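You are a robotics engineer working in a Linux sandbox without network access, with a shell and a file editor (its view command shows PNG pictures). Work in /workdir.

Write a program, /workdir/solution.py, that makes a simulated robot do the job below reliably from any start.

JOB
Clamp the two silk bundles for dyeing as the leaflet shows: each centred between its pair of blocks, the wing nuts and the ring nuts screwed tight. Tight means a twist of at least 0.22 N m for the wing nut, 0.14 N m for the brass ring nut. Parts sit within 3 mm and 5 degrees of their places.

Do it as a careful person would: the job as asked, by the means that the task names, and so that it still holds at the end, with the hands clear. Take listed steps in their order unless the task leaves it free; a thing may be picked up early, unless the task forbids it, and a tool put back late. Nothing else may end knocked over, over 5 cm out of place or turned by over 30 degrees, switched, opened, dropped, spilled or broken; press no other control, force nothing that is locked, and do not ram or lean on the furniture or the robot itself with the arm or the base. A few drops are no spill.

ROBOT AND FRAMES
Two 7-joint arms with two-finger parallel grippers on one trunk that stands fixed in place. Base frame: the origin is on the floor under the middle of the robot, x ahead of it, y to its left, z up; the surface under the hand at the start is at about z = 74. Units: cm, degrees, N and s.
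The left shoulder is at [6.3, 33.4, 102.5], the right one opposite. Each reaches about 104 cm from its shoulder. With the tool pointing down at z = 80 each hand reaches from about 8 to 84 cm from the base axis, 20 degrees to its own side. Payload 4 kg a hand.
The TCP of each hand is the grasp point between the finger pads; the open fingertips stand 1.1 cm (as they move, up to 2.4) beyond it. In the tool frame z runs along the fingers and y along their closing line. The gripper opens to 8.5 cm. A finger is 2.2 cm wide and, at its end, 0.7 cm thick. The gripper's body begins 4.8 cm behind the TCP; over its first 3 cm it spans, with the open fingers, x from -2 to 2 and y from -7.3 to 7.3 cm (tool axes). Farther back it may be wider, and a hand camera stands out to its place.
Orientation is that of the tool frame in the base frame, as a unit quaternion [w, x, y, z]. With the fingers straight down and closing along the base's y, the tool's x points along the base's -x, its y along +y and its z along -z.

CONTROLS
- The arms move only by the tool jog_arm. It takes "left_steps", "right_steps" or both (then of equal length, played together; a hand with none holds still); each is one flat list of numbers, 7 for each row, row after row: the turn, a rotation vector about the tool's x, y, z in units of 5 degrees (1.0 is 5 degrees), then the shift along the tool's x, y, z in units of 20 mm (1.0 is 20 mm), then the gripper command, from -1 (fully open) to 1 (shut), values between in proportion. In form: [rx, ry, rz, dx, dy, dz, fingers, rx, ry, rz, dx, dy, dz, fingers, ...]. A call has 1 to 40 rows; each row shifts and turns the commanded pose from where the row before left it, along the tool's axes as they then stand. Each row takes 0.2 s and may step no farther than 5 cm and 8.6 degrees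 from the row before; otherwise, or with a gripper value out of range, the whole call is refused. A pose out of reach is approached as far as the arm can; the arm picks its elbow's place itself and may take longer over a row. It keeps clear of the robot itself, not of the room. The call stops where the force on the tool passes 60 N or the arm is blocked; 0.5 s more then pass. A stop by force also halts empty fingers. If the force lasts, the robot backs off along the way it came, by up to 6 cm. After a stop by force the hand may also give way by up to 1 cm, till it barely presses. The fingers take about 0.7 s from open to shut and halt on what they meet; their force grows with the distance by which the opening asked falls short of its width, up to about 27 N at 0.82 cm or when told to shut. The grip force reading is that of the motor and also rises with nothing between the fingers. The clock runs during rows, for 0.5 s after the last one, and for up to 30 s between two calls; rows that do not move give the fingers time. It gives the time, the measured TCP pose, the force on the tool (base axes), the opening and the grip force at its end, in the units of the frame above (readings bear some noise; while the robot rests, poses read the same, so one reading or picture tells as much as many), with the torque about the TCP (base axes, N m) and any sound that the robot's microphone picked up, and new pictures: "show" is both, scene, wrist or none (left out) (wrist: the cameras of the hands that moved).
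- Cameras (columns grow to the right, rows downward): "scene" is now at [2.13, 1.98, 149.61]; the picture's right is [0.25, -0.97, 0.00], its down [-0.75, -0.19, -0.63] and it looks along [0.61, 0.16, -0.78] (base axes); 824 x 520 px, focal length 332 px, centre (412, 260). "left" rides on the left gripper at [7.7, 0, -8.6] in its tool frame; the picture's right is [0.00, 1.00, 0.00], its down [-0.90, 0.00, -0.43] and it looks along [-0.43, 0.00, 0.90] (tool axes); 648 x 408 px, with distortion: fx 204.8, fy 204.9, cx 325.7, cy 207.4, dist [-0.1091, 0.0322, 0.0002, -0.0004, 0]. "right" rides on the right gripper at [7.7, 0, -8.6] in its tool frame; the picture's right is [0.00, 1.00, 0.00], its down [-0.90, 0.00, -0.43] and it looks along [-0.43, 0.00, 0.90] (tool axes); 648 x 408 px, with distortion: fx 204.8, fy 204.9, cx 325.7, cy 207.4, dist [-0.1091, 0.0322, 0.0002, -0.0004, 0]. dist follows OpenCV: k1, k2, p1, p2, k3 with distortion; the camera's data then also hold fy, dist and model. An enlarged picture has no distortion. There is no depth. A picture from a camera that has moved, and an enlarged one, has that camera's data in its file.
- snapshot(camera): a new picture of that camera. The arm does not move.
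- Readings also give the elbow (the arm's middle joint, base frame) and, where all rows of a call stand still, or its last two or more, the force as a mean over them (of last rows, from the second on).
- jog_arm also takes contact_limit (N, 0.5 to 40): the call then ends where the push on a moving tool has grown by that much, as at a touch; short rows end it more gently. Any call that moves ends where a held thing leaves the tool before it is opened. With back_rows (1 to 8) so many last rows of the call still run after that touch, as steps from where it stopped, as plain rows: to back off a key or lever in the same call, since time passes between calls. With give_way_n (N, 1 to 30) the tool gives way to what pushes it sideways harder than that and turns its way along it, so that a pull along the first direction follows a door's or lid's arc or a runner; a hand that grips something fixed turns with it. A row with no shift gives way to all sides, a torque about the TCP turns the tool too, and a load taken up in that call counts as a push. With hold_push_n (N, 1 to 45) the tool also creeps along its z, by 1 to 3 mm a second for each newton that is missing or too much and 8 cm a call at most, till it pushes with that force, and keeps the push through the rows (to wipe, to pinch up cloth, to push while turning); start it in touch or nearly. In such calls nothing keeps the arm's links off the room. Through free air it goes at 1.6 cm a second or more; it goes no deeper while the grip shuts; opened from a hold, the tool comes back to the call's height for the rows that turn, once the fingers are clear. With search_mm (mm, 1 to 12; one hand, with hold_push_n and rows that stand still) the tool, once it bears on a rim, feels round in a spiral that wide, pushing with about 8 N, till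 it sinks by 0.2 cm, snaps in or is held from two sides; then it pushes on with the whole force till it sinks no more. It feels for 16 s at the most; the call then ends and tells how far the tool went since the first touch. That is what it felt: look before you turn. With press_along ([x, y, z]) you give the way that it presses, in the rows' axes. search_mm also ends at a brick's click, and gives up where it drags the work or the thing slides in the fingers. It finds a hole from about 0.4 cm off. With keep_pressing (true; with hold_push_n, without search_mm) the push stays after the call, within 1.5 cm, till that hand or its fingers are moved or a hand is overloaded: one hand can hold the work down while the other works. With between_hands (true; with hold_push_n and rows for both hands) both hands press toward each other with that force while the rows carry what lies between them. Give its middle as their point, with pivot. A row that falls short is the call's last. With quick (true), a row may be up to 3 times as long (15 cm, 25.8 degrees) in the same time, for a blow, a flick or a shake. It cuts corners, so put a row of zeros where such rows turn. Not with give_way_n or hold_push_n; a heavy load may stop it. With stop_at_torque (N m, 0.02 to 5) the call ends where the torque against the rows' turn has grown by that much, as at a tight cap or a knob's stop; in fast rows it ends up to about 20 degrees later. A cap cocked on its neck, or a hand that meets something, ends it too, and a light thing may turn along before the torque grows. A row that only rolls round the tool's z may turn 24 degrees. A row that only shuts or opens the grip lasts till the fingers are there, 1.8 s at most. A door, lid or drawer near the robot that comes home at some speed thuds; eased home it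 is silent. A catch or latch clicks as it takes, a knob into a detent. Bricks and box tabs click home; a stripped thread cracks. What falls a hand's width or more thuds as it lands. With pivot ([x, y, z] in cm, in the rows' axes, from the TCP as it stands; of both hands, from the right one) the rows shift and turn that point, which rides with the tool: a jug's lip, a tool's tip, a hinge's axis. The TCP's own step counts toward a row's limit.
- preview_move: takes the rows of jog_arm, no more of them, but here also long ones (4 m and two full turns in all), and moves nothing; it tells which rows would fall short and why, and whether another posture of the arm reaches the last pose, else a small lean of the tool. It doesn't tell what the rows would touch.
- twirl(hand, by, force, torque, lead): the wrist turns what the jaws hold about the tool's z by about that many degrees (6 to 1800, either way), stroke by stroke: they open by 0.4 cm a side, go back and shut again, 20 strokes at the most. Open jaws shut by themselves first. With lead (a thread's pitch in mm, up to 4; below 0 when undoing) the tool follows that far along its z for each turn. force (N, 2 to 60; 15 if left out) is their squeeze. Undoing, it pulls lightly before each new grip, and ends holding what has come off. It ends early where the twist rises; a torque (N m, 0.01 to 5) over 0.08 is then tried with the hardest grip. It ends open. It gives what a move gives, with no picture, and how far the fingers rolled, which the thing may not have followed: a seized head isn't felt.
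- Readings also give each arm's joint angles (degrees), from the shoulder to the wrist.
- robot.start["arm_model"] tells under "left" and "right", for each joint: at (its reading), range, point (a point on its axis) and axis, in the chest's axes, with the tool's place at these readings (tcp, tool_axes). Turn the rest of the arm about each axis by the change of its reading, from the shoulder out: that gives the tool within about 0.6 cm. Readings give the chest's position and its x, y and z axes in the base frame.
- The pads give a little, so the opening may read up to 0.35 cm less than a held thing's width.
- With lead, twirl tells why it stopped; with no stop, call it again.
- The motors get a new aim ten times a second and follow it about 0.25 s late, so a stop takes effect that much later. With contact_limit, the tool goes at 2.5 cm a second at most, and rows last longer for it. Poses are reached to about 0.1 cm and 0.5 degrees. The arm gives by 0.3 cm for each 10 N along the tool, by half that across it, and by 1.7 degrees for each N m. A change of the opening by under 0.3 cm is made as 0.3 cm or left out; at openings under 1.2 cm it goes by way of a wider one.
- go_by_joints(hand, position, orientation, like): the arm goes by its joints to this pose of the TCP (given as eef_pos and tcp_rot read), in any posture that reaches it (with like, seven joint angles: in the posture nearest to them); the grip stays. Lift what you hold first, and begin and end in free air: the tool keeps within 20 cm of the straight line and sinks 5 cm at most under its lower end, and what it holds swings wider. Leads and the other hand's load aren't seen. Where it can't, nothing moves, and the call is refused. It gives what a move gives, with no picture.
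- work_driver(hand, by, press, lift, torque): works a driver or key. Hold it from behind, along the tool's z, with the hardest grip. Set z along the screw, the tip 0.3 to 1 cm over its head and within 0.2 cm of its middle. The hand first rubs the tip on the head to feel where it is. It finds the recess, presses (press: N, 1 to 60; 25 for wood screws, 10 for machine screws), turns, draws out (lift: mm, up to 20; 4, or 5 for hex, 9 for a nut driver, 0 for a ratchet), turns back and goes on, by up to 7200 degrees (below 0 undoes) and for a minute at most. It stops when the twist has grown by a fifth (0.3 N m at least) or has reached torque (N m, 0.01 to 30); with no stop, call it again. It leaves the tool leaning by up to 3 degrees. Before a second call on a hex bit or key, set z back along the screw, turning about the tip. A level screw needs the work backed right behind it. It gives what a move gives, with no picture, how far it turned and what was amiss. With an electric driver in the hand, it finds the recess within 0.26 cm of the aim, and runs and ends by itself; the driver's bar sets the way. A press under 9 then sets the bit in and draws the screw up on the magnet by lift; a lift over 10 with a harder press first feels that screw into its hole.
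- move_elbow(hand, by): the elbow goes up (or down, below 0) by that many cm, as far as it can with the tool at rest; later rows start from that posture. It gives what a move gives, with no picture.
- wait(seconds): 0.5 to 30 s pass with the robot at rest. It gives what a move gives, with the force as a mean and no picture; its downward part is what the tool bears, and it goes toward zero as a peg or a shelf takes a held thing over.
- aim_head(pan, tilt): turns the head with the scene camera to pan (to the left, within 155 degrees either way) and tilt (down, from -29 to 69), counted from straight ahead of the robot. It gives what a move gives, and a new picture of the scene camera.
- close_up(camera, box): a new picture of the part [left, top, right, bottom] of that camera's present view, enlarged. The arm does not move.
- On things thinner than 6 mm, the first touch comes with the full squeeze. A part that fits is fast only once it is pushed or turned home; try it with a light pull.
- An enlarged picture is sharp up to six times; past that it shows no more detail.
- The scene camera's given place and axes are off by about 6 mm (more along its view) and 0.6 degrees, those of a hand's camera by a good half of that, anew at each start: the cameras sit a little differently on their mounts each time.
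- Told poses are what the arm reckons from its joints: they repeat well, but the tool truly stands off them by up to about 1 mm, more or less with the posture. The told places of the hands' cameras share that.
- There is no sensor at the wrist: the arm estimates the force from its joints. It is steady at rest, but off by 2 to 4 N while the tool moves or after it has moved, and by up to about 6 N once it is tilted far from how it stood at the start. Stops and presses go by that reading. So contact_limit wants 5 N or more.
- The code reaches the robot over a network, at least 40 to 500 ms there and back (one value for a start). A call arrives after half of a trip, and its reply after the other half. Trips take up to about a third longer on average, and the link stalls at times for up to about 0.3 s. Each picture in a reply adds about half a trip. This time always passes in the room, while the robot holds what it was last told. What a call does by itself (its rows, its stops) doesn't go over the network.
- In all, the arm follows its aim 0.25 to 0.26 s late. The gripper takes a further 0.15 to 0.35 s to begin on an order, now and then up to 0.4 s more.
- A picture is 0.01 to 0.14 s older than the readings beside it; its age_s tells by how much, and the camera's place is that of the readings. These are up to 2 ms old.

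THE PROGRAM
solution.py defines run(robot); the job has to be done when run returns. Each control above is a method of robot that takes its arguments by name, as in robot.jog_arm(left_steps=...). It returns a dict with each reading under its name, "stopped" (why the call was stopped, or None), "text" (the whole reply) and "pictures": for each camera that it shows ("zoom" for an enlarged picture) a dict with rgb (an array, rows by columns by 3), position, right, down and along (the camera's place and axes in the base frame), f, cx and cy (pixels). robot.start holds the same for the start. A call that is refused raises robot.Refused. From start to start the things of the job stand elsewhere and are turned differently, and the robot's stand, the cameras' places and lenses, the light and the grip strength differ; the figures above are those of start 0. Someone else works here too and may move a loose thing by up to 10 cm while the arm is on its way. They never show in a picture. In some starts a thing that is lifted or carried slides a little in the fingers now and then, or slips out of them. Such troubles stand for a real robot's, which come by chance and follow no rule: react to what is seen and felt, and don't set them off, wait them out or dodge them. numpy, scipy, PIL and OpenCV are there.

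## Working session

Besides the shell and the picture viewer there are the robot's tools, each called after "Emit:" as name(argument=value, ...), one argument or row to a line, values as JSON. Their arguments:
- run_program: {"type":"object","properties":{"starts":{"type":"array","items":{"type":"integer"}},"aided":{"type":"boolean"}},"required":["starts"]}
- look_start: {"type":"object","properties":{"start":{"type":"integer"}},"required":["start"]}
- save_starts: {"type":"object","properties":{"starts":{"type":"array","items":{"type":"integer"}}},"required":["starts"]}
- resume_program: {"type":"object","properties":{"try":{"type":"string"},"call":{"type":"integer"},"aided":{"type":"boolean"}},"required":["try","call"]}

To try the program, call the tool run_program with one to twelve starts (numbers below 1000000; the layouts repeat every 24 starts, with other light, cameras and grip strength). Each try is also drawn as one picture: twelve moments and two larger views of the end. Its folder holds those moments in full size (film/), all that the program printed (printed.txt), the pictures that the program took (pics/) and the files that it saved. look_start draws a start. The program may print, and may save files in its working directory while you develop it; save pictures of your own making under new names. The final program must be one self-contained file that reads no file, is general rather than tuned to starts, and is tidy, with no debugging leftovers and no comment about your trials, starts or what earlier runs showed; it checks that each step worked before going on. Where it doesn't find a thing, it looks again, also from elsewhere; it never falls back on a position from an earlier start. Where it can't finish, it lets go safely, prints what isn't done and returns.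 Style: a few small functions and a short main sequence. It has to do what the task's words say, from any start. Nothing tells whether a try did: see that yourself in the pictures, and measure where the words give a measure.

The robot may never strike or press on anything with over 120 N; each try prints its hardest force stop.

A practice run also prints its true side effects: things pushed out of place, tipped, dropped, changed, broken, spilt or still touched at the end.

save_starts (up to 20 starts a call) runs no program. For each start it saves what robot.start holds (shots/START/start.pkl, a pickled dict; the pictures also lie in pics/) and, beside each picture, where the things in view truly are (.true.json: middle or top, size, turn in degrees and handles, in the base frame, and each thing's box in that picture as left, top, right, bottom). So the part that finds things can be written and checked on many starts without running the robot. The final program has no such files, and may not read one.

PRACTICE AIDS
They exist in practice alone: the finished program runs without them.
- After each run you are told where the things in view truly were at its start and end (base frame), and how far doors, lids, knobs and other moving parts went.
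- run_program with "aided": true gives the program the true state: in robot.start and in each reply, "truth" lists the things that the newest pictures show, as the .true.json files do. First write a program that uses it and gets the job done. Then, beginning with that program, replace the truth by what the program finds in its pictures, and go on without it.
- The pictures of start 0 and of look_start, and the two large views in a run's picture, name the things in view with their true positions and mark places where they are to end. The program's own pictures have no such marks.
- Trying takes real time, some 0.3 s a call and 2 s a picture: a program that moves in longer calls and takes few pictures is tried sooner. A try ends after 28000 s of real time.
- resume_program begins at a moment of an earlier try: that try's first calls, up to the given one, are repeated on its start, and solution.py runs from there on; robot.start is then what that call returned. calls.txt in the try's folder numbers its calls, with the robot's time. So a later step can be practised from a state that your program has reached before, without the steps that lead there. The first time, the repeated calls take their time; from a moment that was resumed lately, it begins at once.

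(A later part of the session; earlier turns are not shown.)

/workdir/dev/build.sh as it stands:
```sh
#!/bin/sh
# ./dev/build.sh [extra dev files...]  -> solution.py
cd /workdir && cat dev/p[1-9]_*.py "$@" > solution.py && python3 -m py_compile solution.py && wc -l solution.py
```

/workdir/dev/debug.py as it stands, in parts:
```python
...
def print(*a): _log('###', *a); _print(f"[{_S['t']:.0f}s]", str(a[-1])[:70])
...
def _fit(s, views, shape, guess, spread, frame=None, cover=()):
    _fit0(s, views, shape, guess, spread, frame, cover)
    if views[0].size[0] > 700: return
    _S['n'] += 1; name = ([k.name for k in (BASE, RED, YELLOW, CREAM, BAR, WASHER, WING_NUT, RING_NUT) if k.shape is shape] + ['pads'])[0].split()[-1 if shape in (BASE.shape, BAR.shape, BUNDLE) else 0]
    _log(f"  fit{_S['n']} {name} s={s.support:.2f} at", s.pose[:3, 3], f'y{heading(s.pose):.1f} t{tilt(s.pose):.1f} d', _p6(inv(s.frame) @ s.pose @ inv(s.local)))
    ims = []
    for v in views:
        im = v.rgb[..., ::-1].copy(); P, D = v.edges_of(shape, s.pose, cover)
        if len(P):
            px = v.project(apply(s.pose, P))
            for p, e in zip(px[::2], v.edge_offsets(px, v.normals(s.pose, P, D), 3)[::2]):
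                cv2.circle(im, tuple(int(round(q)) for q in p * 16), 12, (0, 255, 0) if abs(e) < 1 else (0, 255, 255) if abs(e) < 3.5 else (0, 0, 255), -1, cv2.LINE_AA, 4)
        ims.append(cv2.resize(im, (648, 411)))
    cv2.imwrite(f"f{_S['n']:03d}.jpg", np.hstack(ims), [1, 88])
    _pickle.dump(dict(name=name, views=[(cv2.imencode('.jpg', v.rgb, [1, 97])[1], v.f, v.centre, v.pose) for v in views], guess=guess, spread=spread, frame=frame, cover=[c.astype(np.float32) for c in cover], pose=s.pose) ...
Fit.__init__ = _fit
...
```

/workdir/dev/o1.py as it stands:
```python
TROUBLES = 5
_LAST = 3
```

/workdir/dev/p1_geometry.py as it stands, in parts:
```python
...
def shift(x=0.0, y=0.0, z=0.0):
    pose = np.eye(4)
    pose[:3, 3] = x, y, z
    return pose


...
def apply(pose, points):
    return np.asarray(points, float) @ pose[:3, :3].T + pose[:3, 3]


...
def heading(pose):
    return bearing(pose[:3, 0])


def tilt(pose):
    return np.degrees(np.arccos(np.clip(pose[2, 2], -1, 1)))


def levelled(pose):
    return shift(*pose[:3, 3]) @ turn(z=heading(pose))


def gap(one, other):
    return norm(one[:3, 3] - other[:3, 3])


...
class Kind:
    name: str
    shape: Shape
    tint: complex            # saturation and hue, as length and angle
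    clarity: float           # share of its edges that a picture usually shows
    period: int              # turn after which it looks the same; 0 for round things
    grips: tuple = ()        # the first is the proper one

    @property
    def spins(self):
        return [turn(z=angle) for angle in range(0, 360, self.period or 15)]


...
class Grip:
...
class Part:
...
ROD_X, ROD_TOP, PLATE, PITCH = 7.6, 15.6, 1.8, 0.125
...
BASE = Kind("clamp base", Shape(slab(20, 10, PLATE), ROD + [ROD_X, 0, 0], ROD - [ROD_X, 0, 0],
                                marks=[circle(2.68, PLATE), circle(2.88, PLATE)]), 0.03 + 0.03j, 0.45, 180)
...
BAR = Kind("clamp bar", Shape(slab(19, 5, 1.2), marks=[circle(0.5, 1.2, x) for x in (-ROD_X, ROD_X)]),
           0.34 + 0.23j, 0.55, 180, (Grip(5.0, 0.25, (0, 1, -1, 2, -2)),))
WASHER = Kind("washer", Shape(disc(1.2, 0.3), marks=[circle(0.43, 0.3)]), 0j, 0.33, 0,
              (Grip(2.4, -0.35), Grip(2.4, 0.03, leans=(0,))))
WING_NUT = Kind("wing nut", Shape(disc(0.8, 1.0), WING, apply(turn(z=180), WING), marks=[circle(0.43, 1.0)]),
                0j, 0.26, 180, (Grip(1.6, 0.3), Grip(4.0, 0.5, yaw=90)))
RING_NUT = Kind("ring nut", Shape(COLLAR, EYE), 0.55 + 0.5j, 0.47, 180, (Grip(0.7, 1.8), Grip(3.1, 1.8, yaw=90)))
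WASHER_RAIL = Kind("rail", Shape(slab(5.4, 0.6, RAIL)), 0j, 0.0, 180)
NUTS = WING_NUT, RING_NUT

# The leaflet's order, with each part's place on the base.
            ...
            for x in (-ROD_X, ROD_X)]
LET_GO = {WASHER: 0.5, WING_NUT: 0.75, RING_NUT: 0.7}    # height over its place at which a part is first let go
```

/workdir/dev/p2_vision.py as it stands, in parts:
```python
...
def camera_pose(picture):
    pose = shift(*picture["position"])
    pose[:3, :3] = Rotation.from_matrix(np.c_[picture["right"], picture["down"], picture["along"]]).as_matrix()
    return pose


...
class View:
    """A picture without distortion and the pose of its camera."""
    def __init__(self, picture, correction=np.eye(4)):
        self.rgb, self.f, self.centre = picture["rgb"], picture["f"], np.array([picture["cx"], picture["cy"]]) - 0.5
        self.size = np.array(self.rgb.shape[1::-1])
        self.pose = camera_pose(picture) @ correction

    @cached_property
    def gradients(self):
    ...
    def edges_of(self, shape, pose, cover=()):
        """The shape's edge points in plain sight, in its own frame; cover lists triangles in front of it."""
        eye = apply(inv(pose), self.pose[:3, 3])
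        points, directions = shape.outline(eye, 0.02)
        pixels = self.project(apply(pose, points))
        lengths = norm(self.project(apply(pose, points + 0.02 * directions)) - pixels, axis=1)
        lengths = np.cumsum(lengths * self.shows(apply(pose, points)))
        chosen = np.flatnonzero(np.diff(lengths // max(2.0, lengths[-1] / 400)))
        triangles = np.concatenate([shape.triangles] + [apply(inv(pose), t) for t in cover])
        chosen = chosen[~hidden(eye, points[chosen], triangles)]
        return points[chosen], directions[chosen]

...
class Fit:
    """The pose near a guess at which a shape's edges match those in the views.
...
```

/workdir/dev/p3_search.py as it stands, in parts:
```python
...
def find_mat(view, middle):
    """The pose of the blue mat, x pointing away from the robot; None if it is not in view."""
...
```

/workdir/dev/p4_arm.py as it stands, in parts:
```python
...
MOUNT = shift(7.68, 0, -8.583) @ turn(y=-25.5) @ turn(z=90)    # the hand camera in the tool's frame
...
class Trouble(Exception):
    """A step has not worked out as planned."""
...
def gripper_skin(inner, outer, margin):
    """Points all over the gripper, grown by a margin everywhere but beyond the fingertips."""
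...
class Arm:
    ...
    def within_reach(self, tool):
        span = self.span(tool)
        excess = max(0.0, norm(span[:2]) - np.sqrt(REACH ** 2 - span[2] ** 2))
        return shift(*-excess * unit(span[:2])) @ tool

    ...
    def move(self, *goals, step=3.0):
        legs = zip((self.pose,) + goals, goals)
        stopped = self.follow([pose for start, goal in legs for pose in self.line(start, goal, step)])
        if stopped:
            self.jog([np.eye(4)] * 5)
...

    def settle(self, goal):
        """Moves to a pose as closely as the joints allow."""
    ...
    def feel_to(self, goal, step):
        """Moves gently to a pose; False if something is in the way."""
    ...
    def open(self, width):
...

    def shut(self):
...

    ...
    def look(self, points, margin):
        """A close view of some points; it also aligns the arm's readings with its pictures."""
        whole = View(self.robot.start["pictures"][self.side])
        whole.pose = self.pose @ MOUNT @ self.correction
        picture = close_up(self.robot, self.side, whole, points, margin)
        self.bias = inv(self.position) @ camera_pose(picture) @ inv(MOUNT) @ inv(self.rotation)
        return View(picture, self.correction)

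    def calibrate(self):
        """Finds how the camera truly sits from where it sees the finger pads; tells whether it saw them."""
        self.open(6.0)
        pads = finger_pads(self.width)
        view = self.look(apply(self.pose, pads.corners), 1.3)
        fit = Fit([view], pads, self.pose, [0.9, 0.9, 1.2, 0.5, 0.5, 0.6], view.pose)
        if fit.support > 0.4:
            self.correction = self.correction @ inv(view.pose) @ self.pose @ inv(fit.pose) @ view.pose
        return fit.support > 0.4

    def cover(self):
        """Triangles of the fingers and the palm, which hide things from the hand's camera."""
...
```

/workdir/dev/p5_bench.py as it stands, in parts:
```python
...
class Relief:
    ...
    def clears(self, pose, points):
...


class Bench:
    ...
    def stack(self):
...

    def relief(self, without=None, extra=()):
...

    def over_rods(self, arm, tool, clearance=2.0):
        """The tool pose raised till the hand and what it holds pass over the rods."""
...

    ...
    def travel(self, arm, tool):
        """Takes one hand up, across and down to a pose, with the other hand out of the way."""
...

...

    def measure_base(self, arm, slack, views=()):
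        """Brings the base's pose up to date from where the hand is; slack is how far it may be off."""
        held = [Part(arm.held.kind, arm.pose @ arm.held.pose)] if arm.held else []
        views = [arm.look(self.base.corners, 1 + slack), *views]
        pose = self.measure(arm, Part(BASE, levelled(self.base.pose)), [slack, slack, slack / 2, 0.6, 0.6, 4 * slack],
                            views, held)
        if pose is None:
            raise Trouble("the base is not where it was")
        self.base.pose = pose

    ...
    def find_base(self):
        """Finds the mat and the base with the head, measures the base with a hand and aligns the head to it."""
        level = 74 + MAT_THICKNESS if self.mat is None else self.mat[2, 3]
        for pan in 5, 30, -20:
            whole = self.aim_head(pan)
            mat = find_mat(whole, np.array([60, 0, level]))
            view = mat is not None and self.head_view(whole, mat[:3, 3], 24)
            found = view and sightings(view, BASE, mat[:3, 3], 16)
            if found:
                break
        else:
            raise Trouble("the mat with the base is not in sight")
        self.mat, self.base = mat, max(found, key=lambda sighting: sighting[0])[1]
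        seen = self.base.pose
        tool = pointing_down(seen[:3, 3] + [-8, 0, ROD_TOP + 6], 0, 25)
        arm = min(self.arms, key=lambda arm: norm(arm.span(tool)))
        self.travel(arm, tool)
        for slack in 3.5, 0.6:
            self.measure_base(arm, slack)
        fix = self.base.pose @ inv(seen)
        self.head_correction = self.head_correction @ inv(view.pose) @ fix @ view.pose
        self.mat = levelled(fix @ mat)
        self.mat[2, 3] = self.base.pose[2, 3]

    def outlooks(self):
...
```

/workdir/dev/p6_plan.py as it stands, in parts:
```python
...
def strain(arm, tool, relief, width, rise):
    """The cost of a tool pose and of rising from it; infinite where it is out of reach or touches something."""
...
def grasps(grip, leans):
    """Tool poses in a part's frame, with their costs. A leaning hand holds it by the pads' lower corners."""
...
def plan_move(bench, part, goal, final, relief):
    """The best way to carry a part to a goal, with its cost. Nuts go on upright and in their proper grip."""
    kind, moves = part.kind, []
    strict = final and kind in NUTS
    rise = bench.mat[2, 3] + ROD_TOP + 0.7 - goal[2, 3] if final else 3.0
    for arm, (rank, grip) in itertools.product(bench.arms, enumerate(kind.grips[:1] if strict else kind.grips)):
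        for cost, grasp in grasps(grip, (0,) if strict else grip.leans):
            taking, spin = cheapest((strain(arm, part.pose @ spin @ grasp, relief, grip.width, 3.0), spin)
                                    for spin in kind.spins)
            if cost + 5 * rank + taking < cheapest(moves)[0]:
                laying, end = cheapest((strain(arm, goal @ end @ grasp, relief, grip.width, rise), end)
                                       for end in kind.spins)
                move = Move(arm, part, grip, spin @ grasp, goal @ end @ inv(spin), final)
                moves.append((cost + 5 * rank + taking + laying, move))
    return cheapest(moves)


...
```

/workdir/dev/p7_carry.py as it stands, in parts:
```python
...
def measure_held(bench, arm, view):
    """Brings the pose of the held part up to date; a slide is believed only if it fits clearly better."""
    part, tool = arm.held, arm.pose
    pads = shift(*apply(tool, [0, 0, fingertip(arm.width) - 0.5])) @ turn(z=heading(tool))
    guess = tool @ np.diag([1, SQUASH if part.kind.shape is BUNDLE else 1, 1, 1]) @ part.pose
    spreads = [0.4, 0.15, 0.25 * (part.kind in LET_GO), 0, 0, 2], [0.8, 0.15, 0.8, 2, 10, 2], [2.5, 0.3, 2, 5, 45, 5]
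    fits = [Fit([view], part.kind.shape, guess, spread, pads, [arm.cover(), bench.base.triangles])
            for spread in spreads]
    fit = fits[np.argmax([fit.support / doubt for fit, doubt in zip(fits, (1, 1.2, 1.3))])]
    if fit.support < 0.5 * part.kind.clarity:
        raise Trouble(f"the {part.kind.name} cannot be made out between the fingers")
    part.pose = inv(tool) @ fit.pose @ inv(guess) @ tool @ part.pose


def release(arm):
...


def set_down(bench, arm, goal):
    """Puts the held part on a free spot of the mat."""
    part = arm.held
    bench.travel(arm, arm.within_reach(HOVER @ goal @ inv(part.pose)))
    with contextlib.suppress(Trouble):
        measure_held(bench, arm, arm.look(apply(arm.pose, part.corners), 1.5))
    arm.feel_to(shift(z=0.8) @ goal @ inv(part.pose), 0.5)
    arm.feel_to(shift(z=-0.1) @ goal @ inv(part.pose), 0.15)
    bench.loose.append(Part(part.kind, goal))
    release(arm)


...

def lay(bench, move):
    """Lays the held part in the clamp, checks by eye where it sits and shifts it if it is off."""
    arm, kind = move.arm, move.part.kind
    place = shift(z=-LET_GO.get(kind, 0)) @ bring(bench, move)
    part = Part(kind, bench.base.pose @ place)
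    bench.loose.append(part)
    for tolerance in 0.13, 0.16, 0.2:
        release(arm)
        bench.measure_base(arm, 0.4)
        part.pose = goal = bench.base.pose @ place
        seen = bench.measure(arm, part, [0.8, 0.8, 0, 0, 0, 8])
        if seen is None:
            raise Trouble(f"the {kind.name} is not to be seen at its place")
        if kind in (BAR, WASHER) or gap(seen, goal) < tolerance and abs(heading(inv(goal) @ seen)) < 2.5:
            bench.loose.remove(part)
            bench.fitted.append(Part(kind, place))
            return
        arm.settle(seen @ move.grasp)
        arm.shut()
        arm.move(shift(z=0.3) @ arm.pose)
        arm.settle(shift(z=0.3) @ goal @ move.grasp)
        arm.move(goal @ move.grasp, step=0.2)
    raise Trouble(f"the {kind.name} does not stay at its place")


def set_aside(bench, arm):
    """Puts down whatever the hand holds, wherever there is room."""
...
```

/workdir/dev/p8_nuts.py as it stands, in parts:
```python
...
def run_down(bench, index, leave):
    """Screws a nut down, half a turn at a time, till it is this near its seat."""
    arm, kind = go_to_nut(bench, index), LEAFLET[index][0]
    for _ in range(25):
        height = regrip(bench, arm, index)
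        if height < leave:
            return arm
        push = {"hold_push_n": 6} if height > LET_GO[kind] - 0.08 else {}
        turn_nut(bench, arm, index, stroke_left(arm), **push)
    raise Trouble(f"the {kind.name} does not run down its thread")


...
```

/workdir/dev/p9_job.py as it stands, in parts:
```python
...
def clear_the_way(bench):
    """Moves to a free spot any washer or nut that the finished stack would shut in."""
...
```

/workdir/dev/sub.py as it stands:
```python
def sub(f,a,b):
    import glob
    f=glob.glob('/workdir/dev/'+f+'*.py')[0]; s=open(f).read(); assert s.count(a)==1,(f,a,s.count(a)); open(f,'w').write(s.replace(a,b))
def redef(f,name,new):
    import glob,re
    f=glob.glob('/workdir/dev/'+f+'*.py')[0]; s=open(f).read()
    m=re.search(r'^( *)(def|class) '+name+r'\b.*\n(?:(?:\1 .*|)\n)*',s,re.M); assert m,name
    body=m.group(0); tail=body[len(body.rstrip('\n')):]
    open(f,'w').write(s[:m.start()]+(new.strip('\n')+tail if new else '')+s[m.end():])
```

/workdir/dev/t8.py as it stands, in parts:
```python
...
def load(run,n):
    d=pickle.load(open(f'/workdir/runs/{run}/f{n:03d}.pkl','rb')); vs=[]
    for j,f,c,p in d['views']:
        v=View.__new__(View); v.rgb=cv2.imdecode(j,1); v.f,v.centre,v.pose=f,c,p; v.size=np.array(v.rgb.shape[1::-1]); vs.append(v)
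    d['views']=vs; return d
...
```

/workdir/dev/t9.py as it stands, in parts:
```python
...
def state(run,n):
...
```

```bash
cd /workdir; python3 - <<'EOF'
exec(open('dev/sub.py').read())
sub('p2','''        self.pose = camera_pose(picture) @ correction
''','''        self.pose = camera_pose(picture) @ correction
        self.cover = []    # triangles of what rides with the camera and blocks its sight
''')
sub('p2',"for t in cover])","for t in (*self.cover, *cover)])")
sub('p4','''        return View(picture, self.correction)
''','''        view = View(picture, self.correction)
        view.cover = [self.cover()]
        return view
''')
sub('p4','''        fit = Fit([view], pads,''','''        view.cover = []
        fit = Fit([view], pads,''')
redef('p5','measure','''
    def measure(self, arm, part, spread, views=()):
        """The part's pose as a hand camera sees it, near the pose it is thought to have; else None."""
        views = views or [arm.look(part.corners, spread[0] + 0.8)]
        near = [p.triangles for p in [self.base] + self.stack + self.loose if 1e-6 < gap(p.pose, part.pose) < 20]
        spread = np.array(spread) * [1, 1, 1, 1, 1, part.kind.period > 0]
        fit = Fit(views, part.kind.shape, part.pose, spread, cover=near)
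        return fit.pose if fit.support > 0.55 * part.kind.clarity else None

    def base_view(self, arm, slack):
        view = arm.look(self.base.corners, 1 + slack)
        view.cover += [apply(arm.pose, arm.held.triangles)] if arm.held else []
        return view
''')
redef('p5','measure_base','''
    def measure_base(self, arm, slack, views=()):
        """Brings the base's pose up to date from where the hand is; slack is how far it may be off."""
        pose = self.measure(arm, Part(BASE, levelled(self.base.pose)), [slack, slack, slack / 2, 0.6, 0.6, 4 * slack],
                            [self.base_view(arm, slack), *views])
        if pose is None:
            raise Trouble("the base is not where it was")
        self.base.pose = pose
''')
sub('p5','''        self.mat = levelled(fix @ mat)
        self.mat[2, 3] = self.base.pose[2, 3]
''','''        whole.pose = fix @ whole.pose
        mat = find_mat(whole, self.base.pose[:3, 3])
        self.mat = self.mat if mat is None else mat
''')
sub('p1','Grip(2.4, 0.03, leans=(0,))','Grip(2.4, -0.1, leans=(0, 5, 10))')
sub('p1','''LET_GO = {WASHER: 0.5, WING_NUT: 0.75, RING_NUT: 0.7}    # height over its place at which a part is first let go
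''','')
sub('p1','''    grips: tuple = ()        # the first is the proper one
''','''    grips: tuple = ()        # the first is the proper one
    let_go: float = 0.1      # height over its place at which it is first let go
''')
sub('p1','leans=(0, 5, 10))))','leans=(0, 5, 10))), 0.5)')
sub('p1','Grip(4.0, 0.5, yaw=90)))','Grip(4.0, 0.5, yaw=90)), 0.75)')
sub('p1','Grip(3.1, 1.8, yaw=90)))','Grip(3.1, 1.8, yaw=90)), 0.7)')
sub('p1','0.47, 180, (Grip(0.7','0.47, 180,\n                (Grip(0.7')
sub('p1','NUTS = WING_NUT, RING_NUT\n','NUTS, HARDWARE = (WING_NUT, RING_NUT), (WASHER, WING_NUT, RING_NUT)\n')
import glob,re
for f in glob.glob('dev/p[5-9]*.py'):
    s=open(f).read(); s=s.replace('LET_GO.get(kind, 0)','kind.let_go').replace('LET_GO[kind]','kind.let_go').replace('in LET_GO','in HARDWARE'); open(f,'w').write(s)
sub('p6','''        for cost, grasp in grasps(grip, (0,) if''','''        above = goal if final else shift(z=max(0.0, 0.1 - grip.tips)) @ goal
        for cost, grasp in grasps(grip, (0,) if''')
sub('p6','strain(arm, goal @ end @ grasp','strain(arm, above @ end @ grasp')
sub('p6','goal @ end @ inv(spin)','above @ end @ inv(spin)')
sub('p7','''pads, [arm.cover(), bench.base.triangles])
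            for spread in spreads]''','''pads, [bench.base.triangles]) for spread in spreads]''')
sub('p7','''inv(guess) @ tool @ part.pose
''','''inv(guess) @ tool @ part.pose
    view.cover.append(apply(tool, part.triangles))
''')
sub('p7','''    bench.loose.append(Part(part.kind, goal))
''','''    bench.loose.append(Part(part.kind, shift(z=bench.mat[2, 3] - goal[2, 3]) @ goal))
''')
redef('p7','bring','''
def aim(bench, move, place, slack, views=()):
    """Measures the grip and the base anew; the tool pose that puts the held part at its place on the base."""
    arm, part, small = move.arm, move.arm.held, move.part.kind in HARDWARE
    rod_tip = apply(bench.base.pose, [[place[0, 3], 0, ROD_TOP]])
    view = arm.look(np.r_[apply(arm.pose, part.corners), rod_tip[:int(small)]], 1.2)
    measure_held(bench, arm, view)
    bench.measure_base(arm, slack, [view] if small else views)
    tool = bench.base.pose @ place @ inv(part.pose)
    skin = gripper_skin(move.grip.width, move.grip.width, -0.1)
    if not bench.relief().clears(shift(z=0.1) @ tool, skin) or part.kind in NUTS and tilt(tool) < 175:
        raise Trouble(f"the {part.kind.name} has slid too far in the fingers")
    return tool


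def bring(bench, move):
    """Carries the held part down to its place in the clamp, checking base and grip by eye on the way."""
    arm, kind, place = move.arm, move.part.kind, inv(bench.base.pose) @ move.goal
    tool, views = move.goal @ move.grasp, []
    if kind is BAR:
        bench.travel(arm, bench.over_rods(arm, tool @ shift(y=-6), 2.5))
        views.append(bench.base_view(arm, 1.0))
    aside = shift(-1.5 * (kind in HARDWARE), 6 * (kind is BAR))
    bench.travel(arm, bench.over_rods(arm, tool @ aside, 2.5))
    tool = aim(bench, move, place, 1.0, views)
    if kind is BAR or kind in HARDWARE:
        arm.move(bench.over_rods(arm, tool))
        rise = ROD_TOP + 0.5 - place[2, 3]
    else:
        arm.move(bench.over_rods(arm, tool, 1.0))
        if not arm.feel_to(shift(z=2) @ tool, 0.5):
            raise Trouble("the hand meets something over the stack")
        tool, rise = aim(bench, move, place, 0.4), 0.6
    up = bench.base.pose[:3, 2]
    arm.settle(shift(*rise * up) @ tool)
    if not (arm.feel_to(shift(*max(0.0, rise - 1.5) * up) @ tool, 0.15) and arm.feel_to(tool, 0.4)):
        raise Trouble(f"the {kind.name} does not go down to its place")
    return place


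def look_down(bench, arm):
    """Brings the hand's camera straight over the stack."""
    tool = bench.over_rods(arm, arm.pose, 1.0)
    arm.move(tool, arm.within_reach(shift(*(bench.base.pose - tool @ MOUNT)[:2, 3]) @ tool), step=2.0)


def nudge(bench, move, seen, goal):
    """Grips a part on the stack once more and shifts it to its goal."""
    arm = move.arm
    bench.travel(arm, shift(z=2.5) @ seen @ move.grasp)
    arm.settle(seen @ move.grasp)
    arm.shut()
    arm.move(shift(z=0.4) @ arm.pose)
    arm.settle(shift(z=0.4) @ goal @ move.grasp)
    arm.move(shift(z=0.05) @ goal @ move.grasp, step=0.2)
''')
redef('p7','lay','''
def lay(bench, move):
    """Lays the held part in the clamp, checks by eye where it sits and shifts it if it is off."""
    arm, kind = move.arm, move.part.kind
    place, on_rod = shift(z=-kind.let_go) @ bring(bench, move), kind in (BAR, WASHER)
    part = Part(kind, bench.base.pose @ place)
    bench.loose.append(part)
    for tolerance in 0.12, 0.15, 0.2, 0.2:
        release(arm)
        if not on_rod:
            look_down(bench, arm)
        bench.measure_base(arm, 0.4)
        part.pose = goal = bench.base.pose @ place
        seen = bench.measure(arm, part, [0.8, 0.8, 0.15, 0, 0, 8])
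        if seen is None:
            raise Trouble(f"the {kind.name} is not to be seen at its place")
        error = inv(goal) @ seen
        if norm(error[:3, 3] * [1, 1, 0.3]) < tolerance + 0.2 * on_rod and abs(heading(error)) < 2.5:
            bench.loose.remove(part)
            bench.fitted.append(Part(kind, place))
            return
        if on_rod:
            break
        nudge(bench, move, shift(z=-error[2, 3]) @ seen, goal)
    raise Trouble(f"the {kind.name} lies off its place")
''')
sub('debug',"v.f, v.centre, v.pose) for v in views]","v.f, v.centre, v.pose, [c.astype(np.float32) for c in v.cover]) for v in views]")
sub('t8',"for j,f,c,p in d['views']:\n        v=View.__new__(View);","for j,f,c,p,*cv in d['views']:\n        v=View.__new__(View); v.cover=cv[0] if cv else [];")
EOF
echo "TROUBLES = 6" > dev/o1.py; dev/build.sh dev/debug.py dev/o1.py
cat > /tmp/a.py <<'EOF'
exec(open('/workdir/dev/t9.py').read())
b=state('015_start113',17)
def take(b,m): print('take',m.part.kind.name,m.part.pose[:3,3],m.arm.side,m.grip,180-tilt(m.grasp),m.goal[:3,3]); return True
def set_down(*a): pass
t=time.time(); clear_the_way(b); print(time.time()-t)
EOF
python3 /tmp/a.py
```

```text
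1384 solution.py
take washer [77.34 -2.57 75.63] left Grip(width=2.4, tips=-0.35, offsets=(0,), leans=(0, 5, -5, 10, -10, 14, 18, -18, 24, 32), yaw=0.0) 17.99999999999997 [ 53.02 -10.48  75.28]
2.1596803665161133
```

Emit:
run_program(
  starts=[100,113,31,46],
)

```text
start 100: the program ran to its end; ended at 1052 s after 668 calls; force stops 0; side effects: none; picture: runs/016_start100/film.png
truly, at the start (base frame, cm): clamp base middle [64.5, 6.5, 82.7], turned -90.0 degrees; red round block middle [77.5, -11.0, 75.4], turned 90.0 degrees; red round block middle [69.7, -19.3, 75.4], turned -148.0 degrees; cream silk bundle middle [57.5, 24.0, 75.8], turned 93.0 degrees; clamp bar middle [77.5, 29.0, 75.5], turned 90.0 degrees; yellow square block middle [77.5, -21.0, 75.4], turned 90.0 degrees; yellow square block middle [68.0, -11.0, 75.4], turned 90.0 degrees; pink silk bundle middle [57.5, 35.2, 75.8], turned 88.0 degrees; clamp bar middle [68.0, 29.0, 75.5], turned 90.0 degrees; steel washer middle [77.5, 10.5, 75.8], turned 90.0 degrees; steel washer middle [77.5, 2.5, 75.8], turned 90.0 degrees; wing nut middle [62.1, -11.9, 75.8], turned 137.0 degrees; brass ring nut middle [61.9, -19.6, 77.0], turned -164.0 degrees; wing nut middle [55.5, -10.5, 75.8], turned 90.0 degrees; brass ring nut middle [55.5, -20.5, 77.0], turned 90.0 degrees; blue work board middle [67.0, 6.5, 74.8], turned -90.0 degrees
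truly, at the end (base frame, cm): clamp base middle [64.9, 5.9, 82.7], turned -88.0 degrees; red round block middle [64.8, 6.0, 77.2], turned 121.0 degrees; red round block middle [64.9, 5.9, 80.0], turned -72.0 degrees; cream silk bundle middle [64.9, 5.9, 78.6], turned 91.0 degrees; clamp bar middle [64.9, 5.9, 86.1], turned 91.0 degrees; yellow square block middle [64.9, 6.1, 82.2], turned -179.0 degrees; yellow square block middle [64.9, 5.8, 85.0], turned -179.0 degrees; pink silk bundle middle [64.8, 5.9, 83.6], turned -88.0 degrees; clamp bar middle [64.9, 5.9, 81.1], turned 92.0 degrees; steel washer middle [65.0, -1.6, 86.8], turned 91.0 degrees; steel washer middle [64.6, 13.4, 86.8], turned 3.0 degrees; wing nut middle [65.1, -1.6, 88.0], turned 130.0 degrees; brass ring nut middle [61.9, -19.6, 77.0], turned -164.0 degrees; wing nut middle [64.7, 13.4, 88.1], turned 53.0 degrees; brass ring nut middle [55.5, -20.5, 77.0], turned 90.0 degrees; blue tie-dyed t-shirt middle [67.2, -50.4, 77.2], its own corners (two of the hem, then the upper outer ends) [[75.1, -49.9, 74.1], [67.9, -50.8, 74.1], [62.3, -40.6, 74.1], [72.7, -58.1, 74.1]], the middle of its top edge [58.8, -48.2, 74.5], 20% lying open
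[748s] the wing nut is not where it was
[781s] the fingers have not closed on the wing nut
[995s] there is no room to steady the base
[1012s] there is no room to steady the base
[1026s] there is no room to steady the base
[1043s] there is no room to steady the base
[1052s] Not done: fitting the second wing nut; tightening the first wing nut; 
[1052s] END real 1096

start 113: the program ran to its end; ended at 1184 s after 652 calls; force stops 0; side effects: none; picture: runs/016_start113/film.png
truly, at the start (base frame, cm): clamp base middle [64.0, -0.5, 82.7], turned 129.0 degrees; red round block middle [77.5, -16.0, 75.4], turned 90.0 degrees; red round block middle [68.0, -26.0, 75.4], turned 90.0 degrees; cream silk bundle middle [57.5, 19.0, 75.8], turned 93.0 degrees; clamp bar middle [77.5, 24.0, 75.5], turned 90.0 degrees; yellow square block middle [76.5, -27.7, 75.4], turned 66.0 degrees; yellow square block middle [69.5, -17.8, 75.4], turned 163.0 degrees; pink silk bundle middle [57.5, 30.2, 75.8], turned 88.0 degrees; clamp bar middle [68.0, 24.0, 75.5], turned 90.0 degrees; steel washer middle [77.5, 5.5, 75.8], turned 90.0 degrees; steel washer middle [77.5, -2.5, 75.8], turned 90.0 degrees; wing nut middle [61.0, -15.5, 75.8], turned 90.0 degrees; brass ring nut middle [61.0, -25.5, 77.0], turned 90.0 degrees; wing nut middle [55.5, -15.5, 75.8], turned 90.0 degrees; brass ring nut middle [55.5, -25.5, 77.0], turned 90.0 degrees; blue work board middle [67.0, 1.5, 74.8], turned -90.0 degrees
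truly, at the end (base frame, cm): clamp base middle [63.7, -1.1, 82.7], turned 128.0 degrees; red round block middle [63.7, -1.1, 80.0], turned 68.0 degrees; red round block middle [63.7, -1.1, 77.2], turned 112.0 degrees; cream silk bundle middle [63.7, -1.1, 78.6], turned 128.0 degrees; clamp bar middle [63.6, -1.1, 86.1], turned 128.0 degrees; yellow square block middle [63.7, -1.2, 85.0], turned 38.0 degrees; yellow square block middle [63.7, -1.2, 82.2], turned 128.0 degrees; pink silk bundle middle [63.6, -1.1, 83.6], turned 128.0 degrees; clamp bar middle [63.7, -1.0, 81.1], turned 127.0 degrees; steel washer middle [59.1, 4.8, 86.8], turned 68.0 degrees; steel washer middle [68.2, -7.1, 86.8], turned 58.0 degrees; wing nut middle [68.3, -7.0, 88.0], turned -54.0 degrees; brass ring nut middle [61.0, -25.5, 77.0], turned 90.0 degrees; wing nut middle [59.1, 4.8, 88.0], turned -138.0 degrees; brass ring nut middle [55.5, -25.5, 77.0], turned 90.0 degrees; blue tie-dyed t-shirt middle [67.2, -55.4, 77.2], its own corners (two of the hem, then the upper outer ends) [[75.1, -54.9, 74.1], [67.9, -55.8, 74.1], [62.3, -45.6, 74.1], [72.7, -63.1, 74.1]], the middle of its top edge [58.8, -53.2, 74.5], 20% lying open
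[484s] the clamp bar has slipped out of the fingers
[884s] the fingers have not closed on the wing nut
[906s] the fingers have not closed on the wing nut
[1141s] there is no room to steady the base
[1158s] there is no room to steady the base
[1175s] there is no room to steady the base
[1184s] Not done: fitting the second wing nut; tightening the first wing nut; 
[1184s] END real 1167

start 31: the program ran to its end; ended at 960 s after 613 calls; force stops 0; side effects: none; picture: runs/016_start31/film.png
truly, at the start (base frame, cm): clamp base middle [65.9, 12.9, 82.7], turned 89.0 degrees; red round block middle [77.5, -1.0, 75.4], turned 90.0 degrees; red round block middle [68.4, -9.8, 75.4], turned 64.0 degrees; cream silk bundle middle [57.5, 34.0, 75.8], turned 93.0 degrees; clamp bar middle [77.5, 39.0, 75.5], turned 90.0 degrees; yellow square block middle [77.5, -11.0, 75.4], turned 90.0 degrees; yellow square block middle [68.0, -1.0, 75.4], turned 90.0 degrees; pink silk bundle middle [58.3, 45.9, 75.8], turned -4.0 degrees; clamp bar middle [67.4, 42.7, 75.5], turned -97.0 degrees; steel washer middle [77.5, 20.5, 75.8], turned 90.0 degrees; steel washer middle [77.5, 12.5, 75.8], turned 90.0 degrees; wing nut middle [61.0, -0.5, 75.8], turned 90.0 degrees; brass ring nut middle [61.0, -10.5, 77.0], turned 90.0 degrees; wing nut middle [56.4, 1.0, 75.8], turned -141.0 degrees; brass ring nut middle [55.5, -10.5, 77.0], turned 90.0 degrees; blue work board middle [67.0, 16.5, 74.8], turned -90.0 degrees
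truly, at the end (base frame, cm): clamp base middle [65.7, 12.7, 82.7], turned 89.0 degrees; red round block middle [65.6, 12.8, 80.0], turned 58.0 degrees; red round block middle [65.6, 12.7, 77.2], turned 49.0 degrees; cream silk bundle middle [65.7, 12.8, 78.6], turned 89.0 degrees; clamp bar middle [65.6, 12.8, 86.1], turned -91.0 degrees; yellow square block middle [65.6, 12.6, 82.2], turned 89.0 degrees; yellow square block middle [65.6, 12.7, 85.0], turned 88.0 degrees; pink silk bundle middle [65.7, 12.8, 83.6], turned -91.0 degrees; clamp bar middle [65.7, 12.8, 81.1], turned 88.0 degrees; steel washer middle [65.4, 5.3, 86.8], turned 14.0 degrees; steel washer middle [65.8, 20.3, 86.8], turned -1.0 degrees; wing nut middle [65.8, 20.2, 88.0], turned 58.0 degrees; brass ring nut middle [61.0, -10.5, 77.0], turned 90.0 degrees; wing nut middle [65.5, 5.2, 88.0], turned -134.0 degrees; brass ring nut middle [55.5, -10.5, 77.0], turned 90.0 degrees; blue tie-dyed t-shirt middle [67.2, -40.4, 77.2], its own corners (two of the hem, then the upper outer ends) [[75.1, -39.9, 74.1], [67.9, -40.9, 74.1], [62.2, -30.6, 74.1], [72.7, -48.1, 74.1]], the middle of its top edge [58.8, -38.2, 74.5], 20% lying open
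[334s] the yellow block is not where it was
[895s] there is no room to steady the base
[909s] there is no room to steady the base
[925s] there is no room to steady the base
[940s] there is no room to steady the base
[953s] there is no room to steady the base
[960s] Not done: fitting the second wing nut; tightening the first wing nut; 
[960s] END real 1038

start 46: the program ran to its end; ended at 591 s after 406 calls; force stops 0; side effects: none; picture: runs/016_start46/film.png
truly, at the start (base frame, cm): clamp base middle [59.5, 6.5, 82.7], turned -90.0 degrees; red round block middle [72.5, -11.0, 75.4], turned 90.0 degrees; red round block middle [63.0, -21.0, 75.4], turned 90.0 degrees; cream silk bundle middle [52.5, 24.0, 75.8], turned 93.0 degrees; clamp bar middle [72.5, 29.0, 75.5], turned 90.0 degrees; yellow square block middle [72.5, -21.0, 75.4], turned 90.0 degrees; yellow square block middle [63.0, -11.0, 75.4], turned 90.0 degrees; pink silk bundle middle [50.7, 34.0, 75.8], turned -90.0 degrees; clamp bar middle [63.0, 29.0, 75.5], turned 90.0 degrees; steel washer middle [72.5, 10.5, 75.8], turned 90.0 degrees; steel washer middle [72.5, 2.5, 75.8], turned 90.0 degrees; wing nut middle [56.0, -10.5, 75.8], turned 90.0 degrees; brass ring nut middle [56.0, -20.5, 77.0], turned 90.0 degrees; wing nut middle [50.5, -10.5, 75.8], turned 90.0 degrees; brass ring nut middle [50.5, -20.5, 77.0], turned 90.0 degrees; blue work board middle [62.0, 6.5, 74.8], turned -90.0 degrees
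truly, at the end (base frame, cm): clamp base middle [59.5, 6.5, 82.7], turned -90.0 degrees; red round block middle [59.5, 6.4, 77.2], turned 104.0 degrees; cream silk bundle middle [59.5, 6.4, 78.6], turned 90.0 degrees; clamp bar middle [72.5, 29.0, 75.5], turned 90.0 degrees; yellow square block middle [59.5, 6.4, 82.2], turned 179.0 degrees; yellow square block middle [58.0, 7.3, 83.2], turned 89.0 degrees; pink silk bundle middle [54.1, 24.5, 75.8], turned -179.0 degrees; clamp bar middle [59.5, 6.6, 81.1], turned 90.0 degrees; steel washer middle [72.5, 10.5, 75.8], turned 90.0 degrees; steel washer middle [72.5, 2.5, 75.8], turned 90.0 degrees; wing nut middle [56.0, -10.5, 75.8], turned 90.0 degrees; brass ring nut middle [56.0, -20.5, 77.0], turned 90.0 degrees; wing nut middle [50.5, -10.5, 75.8], turned 90.0 degrees; brass ring nut middle [50.5, -20.5, 77.0], turned 90.0 degrees; blue tie-dyed t-shirt middle [62.2, -50.4, 77.2], its own corners (two of the hem, then the upper outer ends) [[70.1, -49.9, 74.1], [62.9, -50.8, 74.1], [57.3, -40.6, 74.1], [67.7, -58.1, 74.1]], the middle of its top edge [53.8, -48.2, 74.5], 20% lying open
[283s] the yellow block has slipped out of the fingers
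[388s] the left hand does not get to its place
[433s] the left hand does not get to its place
[476s] the left hand does not get to its place
[527s] the left hand does not get to its place
[572s] the left hand does not get to its place
[591s] Not done: stacking blocks, bundles, bars and washers; putting on the f
[591s] END real 630
```

```bash
cd /workdir/runs; cat > ../dev/lg.sh <<'EOF'
#!/bin/sh
# lg.sh run t0 t1 [width]
awk -v a=$2 -v b=$3 '{t=substr($1,2)+0; if(t>=a&&t<=b)print}' /workdir/runs/$1/log.txt | grep -v "measure -> base" | sed 's/  */ /g' | cut -c1-${4:-150}
EOF
chmod +x ../dev/lg.sh; ../dev/lg.sh 016_start46 255 390 260
```

```text
[257s c165] fit47 yellow s=0.76 at [ 72.51 -20.85 74.96] y-0.1 t0.4 d 0.13 0.15 0.25 r 0.3 0.3 -0.2
[257s c165] measure -> in base -27.27 -13.07 0.18 r 0.4 -0.3 -90.1
[269s c176] take -> True w 4.6
[274s c179] fit48 yellow s=0.45 at [59.4 6.36 92.71] y90.0 t0.6 d -0.04 0.02 -0.00 r -0.0 0.0 0.2
[274s c179] fit49 yellow s=0.65 at [59.4 6.27 92.55] y89.9 t0.9 d -0.13 0.01 -0.16 r 0.3 0.3 0.1
[274s c179] fit50 yellow s=0.64 at [59.41 6.26 92.54] y89.4 t1.6 d -0.14 -0.01 -0.17 r 1.0 0.4 -0.4
[274s c180] fit51 base s=0.55 at [59.45 6.71 74.89] y90.0 t0.4 d 0.01 0.29 0.11 r 0.4 0.0 0.0
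[279s c183] fit52 yellow s=0.64 at [59.51 6.59 83.63] y90.3 t0.3 d 0.00 -0.02 0.00 r 0.0 0.0 -0.0
[279s c183] fit53 yellow s=0.65 at [59.5 6.64 83.69] y90.4 t0.8 d 0.04 -0.01 0.06 r -0.1 -0.4 0.1
[279s c183] fit54 yellow s=0.65 at [59.5 6.64 83.69] y90.4 t0.8 d 0.04 -0.01 0.06 r -0.1 -0.4 0.1
[279s c184] fit55 base s=0.56 at [59.47 6.69 74.92] y90.0 t0.3 d 0.02 -0.02 0.03 r 0.3 0.0 -0.0
[282s c186] jog r [59.48, 6.64, 85.06] F [-1.3, 1.2, -0.1] Mz 0.07 w 1.45 j [32, 60, -14, 46, 12, 75, 48] stopped in row 1 (right hand): the held thing left the tool; the commanded pose is now the measured one
[283s c187] ### Trouble: the yellow block has slipped out of the fingers
[287s c189] plan STATE n=4
[287s c189] take yellow block right at [ 62.96 -11.05 74.72] grasp [-0. 0. 2.39] lean 0 roll 68>53 real 286
[293s c193] fit56 yellow s=0.82 at [ 63. -10.87 74.94] y-0.1 t0.2 d 0.04 0.18 0.23 r -0.2 0.0 0.2
[293s c193] measure -> in base -17.56 -3.54 0.12 r -0.4 0.4 -90.0
[302s c199] take -> True w 4.6
[305s c202] fit57 yellow s=0.59 at [59.39 6.72 92.92] y-0.3 t0.4 d -0.01 0.00 -0.00 r 0.0 0.0 -0.2
[305s c202] fit58 yellow s=0.65 at [59.38 6.65 92.82] y-0.1 t0.1 d -0.07 0.02 -0.09 r -0.1 0.4 -0.0
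[305s c202] fit59 yellow s=0.67 at [59.39 6.68 92.86] y-0.2 t0.3 d -0.04 0.00 -0.05 r 0.0 0.1 -0.1
[305s c203] fit60 base s=0.61 at [59.46 6.68 74.9 ] y90.0 t0.3 d -0.01 -0.01 -0.02 r 0.3 0.1 -0.0
[311s c206] fit61 yellow s=0.52 at [59.53 6.68 83.78] y0.3 t0.4 d 0.00 -0.01 -0.00 r 0.0 0.0 0.0
[311s c206] fit62 yellow s=0.64 at [59.52 6.62 83.68] y0.5 t0.3 d -0.06 0.01 -0.10 r -0.3 0.3 0.3
[311s c206] fit63 yellow s=0.63 at [59.52 6.62 83.68] y0.6 t0.4 d -0.06 0.01 -0.10 r -0.4 0.3 0.3
[311s c207] fit64 base s=0.55 at [59.48 6.66 74.92] y90.0 t0.3 d 0.02 -0.02 0.02 r 0.3 0.0 0.0
[325s c218] fit65 base s=0.61 at [59.51 6.67 74.91] y90.0 t0.1 d 0.03 0.02 -0.01 r -0.0 0.1 -0.0
[325s c219] fit66 yellow s=0.56 at [59.91 6.83 82.11] y-0.0 t0.1 d 0.39 0.16 0.40 r 0.0 0.0 -0.0
[325s c219] measure -> in base 0.16 -0.39 7.20 r 0.0 -0.0 -90.0
[345s c236] fit67 base s=0.64 at [59.47 6.7 74.89] y90.0 t0.0 d -0.04 0.03 -0.02 r -0.0 0.0 0.0
[345s c237] fit68 yellow s=0.52 at [59.46 6.69 82.13] y0.2 t0.0 d -0.01 -0.02 0.44 r 0.0 0.0 0.2
[345s c237] measure -> in base -0.02 0.01 7.24 r -0.0 0.0 -89.8
[345s c237] plan STATE n=5
[345s c237] take pink bundle left at [50.76 34.1 74.71] grasp [0. 0. 2.6] lean 0 roll 89>-63 real 353
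[359s c243] fit69 bundle s=0.61 at [50.66 34.02 74.79] y89.5 t0.1 d -0.10 -0.08 0.08 r 0.0 0.1 0.1
[359s c243] measure -> in base 27.32 8.83 -0.09 r 0.1 -0.0 -0.4
[370s c253] take -> True w 5.33
[377s c256] fit70 bundle s=0.30 at [59.32 6.45 92.85] y-89.5 t0.1 d 0.18 -0.10 0.00 r 0.0 0.0 0.3
[377s c256] fit71 bundle s=0.54 at [59.42 6.55 92.46] y-89.6 t1.7 d 0.05 -0.00 -0.39 r 0.0 -1.7 0.2
[377s c256] fit72 bundle s=0.54 at [59.42 6.55 92.46] y-89.6 t1.7 d 0.05 -0.00 -0.39 r 0.0 -1.7 0.2
[377s c257] fit73 base s=0.60 at [59.46 6.37 74.69] y90.0 t0.3 d -0.01 -0.33 -0.20 r -0.3 0.1 0.0
[383s c260] fit74 bundle s=0.49 at [59.47 6.29 84.44] y-90.1 t0.5 d 0.00 -0.00 0.00 r -0.0 0.0 -0.0
[383s c260] fit75 bundle s=0.48 at [59.46 6.29 84.45] y-90.0 t0.6 d 0.01 -0.00 0.01 r -0.2 -0.0 0.1
[383s c260] fit76 bundle s=0.48 at [59.46 6.29 84.45] y-90.0 t0.6 d 0.01 -0.00 0.01 r -0.2 -0.0 0.1
[383s c261] fit77 base s=0.57 at [59.47 6.41 74.7 ] y89.9 t0.3 d 0.00 0.03 0.01 r -0.2 0.2 -0.1
[388s c266] ### Trouble: the left hand does not get to its place
```

```bash
cd /workdir/runs; ../dev/lg.sh 016_start100 570 830 170
```

```text
[576s c393] jog r [64.54, -1.12, 90.31] F [-3.8, 1.0, 6.6] Mz 0.02 w 1.6 j [26, 58, -9, 39, 7, 83, -82] 
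[583s c397] fit108 base s=0.40 at [64.62 6.42 74.83] y89.8 t0.2 d 0.02 -0.06 0.03 r 0.2 0.1 -0.1
[583s c397] fit109 wing s=0.31 at [64.63 -1.21 87.38] y130.6 t0.2 d -0.00 0.00 -0.18 r 0.0 0.0 1.6
[583s c397] measure -> in base -7.60 0.00 12.57 r 0.0 0.0 40.7
[590s c403] regrip -> 10 height 0.573 w 1.6 real 592
[602s c408] fit110 base s=0.38 at [64.7 6.34 74.86] y90.3 t0.2 d 0.07 -0.08 0.03 r 0.1 0.1 0.5
[602s c408] fit111 wing s=0.34 at [64.77 -1.29 87.36] y-51.1 t0.2 d -0.00 0.00 -0.05 r 0.0 -0.0 -0.3
[602s c408] measure -> in base -7.60 0.00 12.52 r 0.0 -0.0 -141.4
[609s c414] regrip -> 10 height 0.520 w 1.6 real 614
[622s c419] fit112 base s=0.40 at [64.71 6.33 74.87] y90.3 t0.2 d 0.01 -0.01 0.02 r 0.1 0.2 -0.0
[622s c419] fit113 wing s=0.30 at [64.78 -1.3 87.31] y129.1 t0.2 d -0.00 0.00 -0.07 r -0.0 -0.0 0.1
[622s c419] measure -> in base -7.60 0.00 12.45 r 0.0 0.0 38.8
[627s c422] regrip -> 10 height 0.452 w 1.6 real 635
[638s c427] fit114 base s=0.37 at [64.82 6.28 74.88] y90.8 t0.2 d 0.11 -0.04 0.01 r 0.2 0.1 0.5
[638s c427] fit115 wing s=0.30 at [64.94 -1.35 87.24] y-50.7 t0.2 d -0.00 0.00 -0.07 r -0.0 0.0 0.1
[638s c427] measure -> in base -7.60 0.00 12.38 r -0.0 0.0 -141.5
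[645s c433] regrip -> 10 height 0.377 w 1.6 real 657
[659s c438] fit116 base s=0.36 at [64.79 6.16 74.86] y90.4 t0.1 d -0.03 -0.12 -0.02 r 0.1 0.1 -0.4
[659s c438] fit117 wing s=0.30 at [64.86 -1.46 87.16] y129.1 t0.1 d 0.00 0.00 -0.06 r 0.0 -0.0 1.0
[659s c438] measure -> in base -7.60 -0.00 12.31 r 0.0 0.0 38.7
[662s c440] regrip -> 10 height 0.313 w 1.6 real 680
[674s c445] fit118 base s=0.39 at [64.8 6.13 74.85] y90.4 t0.2 d 0.01 -0.03 -0.02 r 0.1 0.2 0.1
[674s c445] fit119 wing s=0.28 at [64.9 -1.48 87.08] y-50.6 t0.2 d 0.00 0.00 -0.07 r -0.0 -0.0 0.3
[674s c445] measure -> in base -7.60 -0.00 12.25 r -0.0 0.0 -141.0
[678s c448] regrip -> 10 height 0.245 w 1.6 real 702
[692s c453] fit120 base s=0.38 at [64.87 6.15 74.88] y90.6 t0.2 d 0.07 0.02 0.03 r 0.2 0.1 0.2
[692s c453] fit121 wing s=0.27 at [64.98 -1.48 87.02] y129.4 t0.2 d -0.00 0.00 -0.08 r -0.0 -0.0 0.7
[692s c453] measure -> in base -7.60 0.00 12.17 r 0.0 0.0 38.8
[696s c455] regrip -> 10 height 0.167 w 1.6 real 723
[707s c460] fit122 base s=0.40 at [64.99 6.02 74.9 ] y91.2 t0.2 d 0.12 -0.13 0.02 r 0.1 0.1 0.6
[707s c460] fit123 wing s=0.28 at [65.18 -1.6 86.99] y-50.9 t0.2 d 0.00 0.00 -0.06 r -0.0 -0.0 -0.2
[707s c460] measure -> in base -7.60 -0.00 12.11 r 0.0 -0.0 -142.1
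[712s c463] regrip -> 10 height 0.107 w 1.6 real 743
[724s c468] fit124 base s=0.42 at [65.02 5.91 74.88] y91.2 t0.1 d 0.03 -0.12 -0.02 r 0.1 0.1 -0.1
[724s c468] fit125 wing s=0.30 at [65.18 -1.7 86.94] y128.4 t0.1 d 0.00 0.00 -0.04 r -0.0 0.0 0.6
[724s c468] measure -> in base -7.60 -0.00 12.07 r 0.0 0.0 37.2
[730s c474] regrip -> 10 height 0.070 w 1.6 real 765
[733s c476] plan STATE n=11
[733s c476] take wing nut left at [ 55.51 -10.33 74.73] grasp [-0. -0. 2.7] lean 0 roll -48>-70 real 767
[748s c482] fit126 wing s=0.02 at [53.77 -8.75 75.55] y87.1 t1.8 d -1.74 1.58 0.82 r 0.9 -1.6 -2.9
[748s c482] measure -> None
[748s c482] ### Trouble: the wing nut is not where it was
[760s c489] search -> [('ring n', 55.6, -20.4, 74.7, 90), ('ring n', 62.0, -19.5, 74.7, 15), ('wing n', 63.1, -7.7, 74.7, 88)]
[760s c489] plan STATE n=11
[760s c489] take wing nut right at [63.1 -7.73 74.73] grasp [-0.85 0. 2.92] lean 32 roll 80>-39 RELAY [54.18 -8.23] real 795
[773s c493] fit127 wing s=0.59 at [63.14 -8.02 75.14] y87.6 t2.8 d 0.03 -0.29 0.42 r -2.4 1.6 -0.6
[773s c493] measure -> in base -13.88 2.16 0.28 r 1.5 2.4 -3.6
[781s c499] ### Trouble: the fingers have not closed on the wing nut
[785s c501] plan STATE n=11
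[785s c501] take wing nut right at [63.14 -8.02 75.14] grasp [-0.85 0. 2.92] lean 32 roll 79>-39 RELAY [54.18 -8.23] real 815
[791s c505] fit128 wing s=0.57 at [63.4 -7.76 75.15] y86.8 t1.4 d 0.27 0.27 0.00 r -1.4 -0.4 -0.8
[791s c505] measure -> in base -13.62 1.89 0.28 r -0.5 1.4 -4.3
[801s c514] take -> True w 1.6
[809s c517] fit129 wing s=0.55 at [54.17 -8.28 79.17] y0.7 t0.2 d -0.02 0.00 0.03 r 0.0 -0.0 0.4
[809s c517] fit130 wing s=0.55 at [54.17 -8.26 79.17] y0.1 t1.0 d -0.02 -0.01 0.03 r 1.1 -0.1 -0.1
[809s c517] fit131 wing s=0.55 at [54.17 -8.26 79.18] y0.1 t1.0 d -0.02 -0.01 0.04 r 1.2 -0.1 -0.2
[815s c519] jog r [53.32, -8.17, 77.93] F [-0.8, -1.3, 1.1] Mz 0.19 w 1.6 j [61, 46, 32, 117, 20, -4, -63] stopped in row 7 (right hand): the force on the tool changed by
[819s c522] plan STATE n=11
[819s c522] take wing nut left at [54.18 -8.23 74.73] grasp [0. 0. 2.7] lean 0 roll 41>-70 real 849
```

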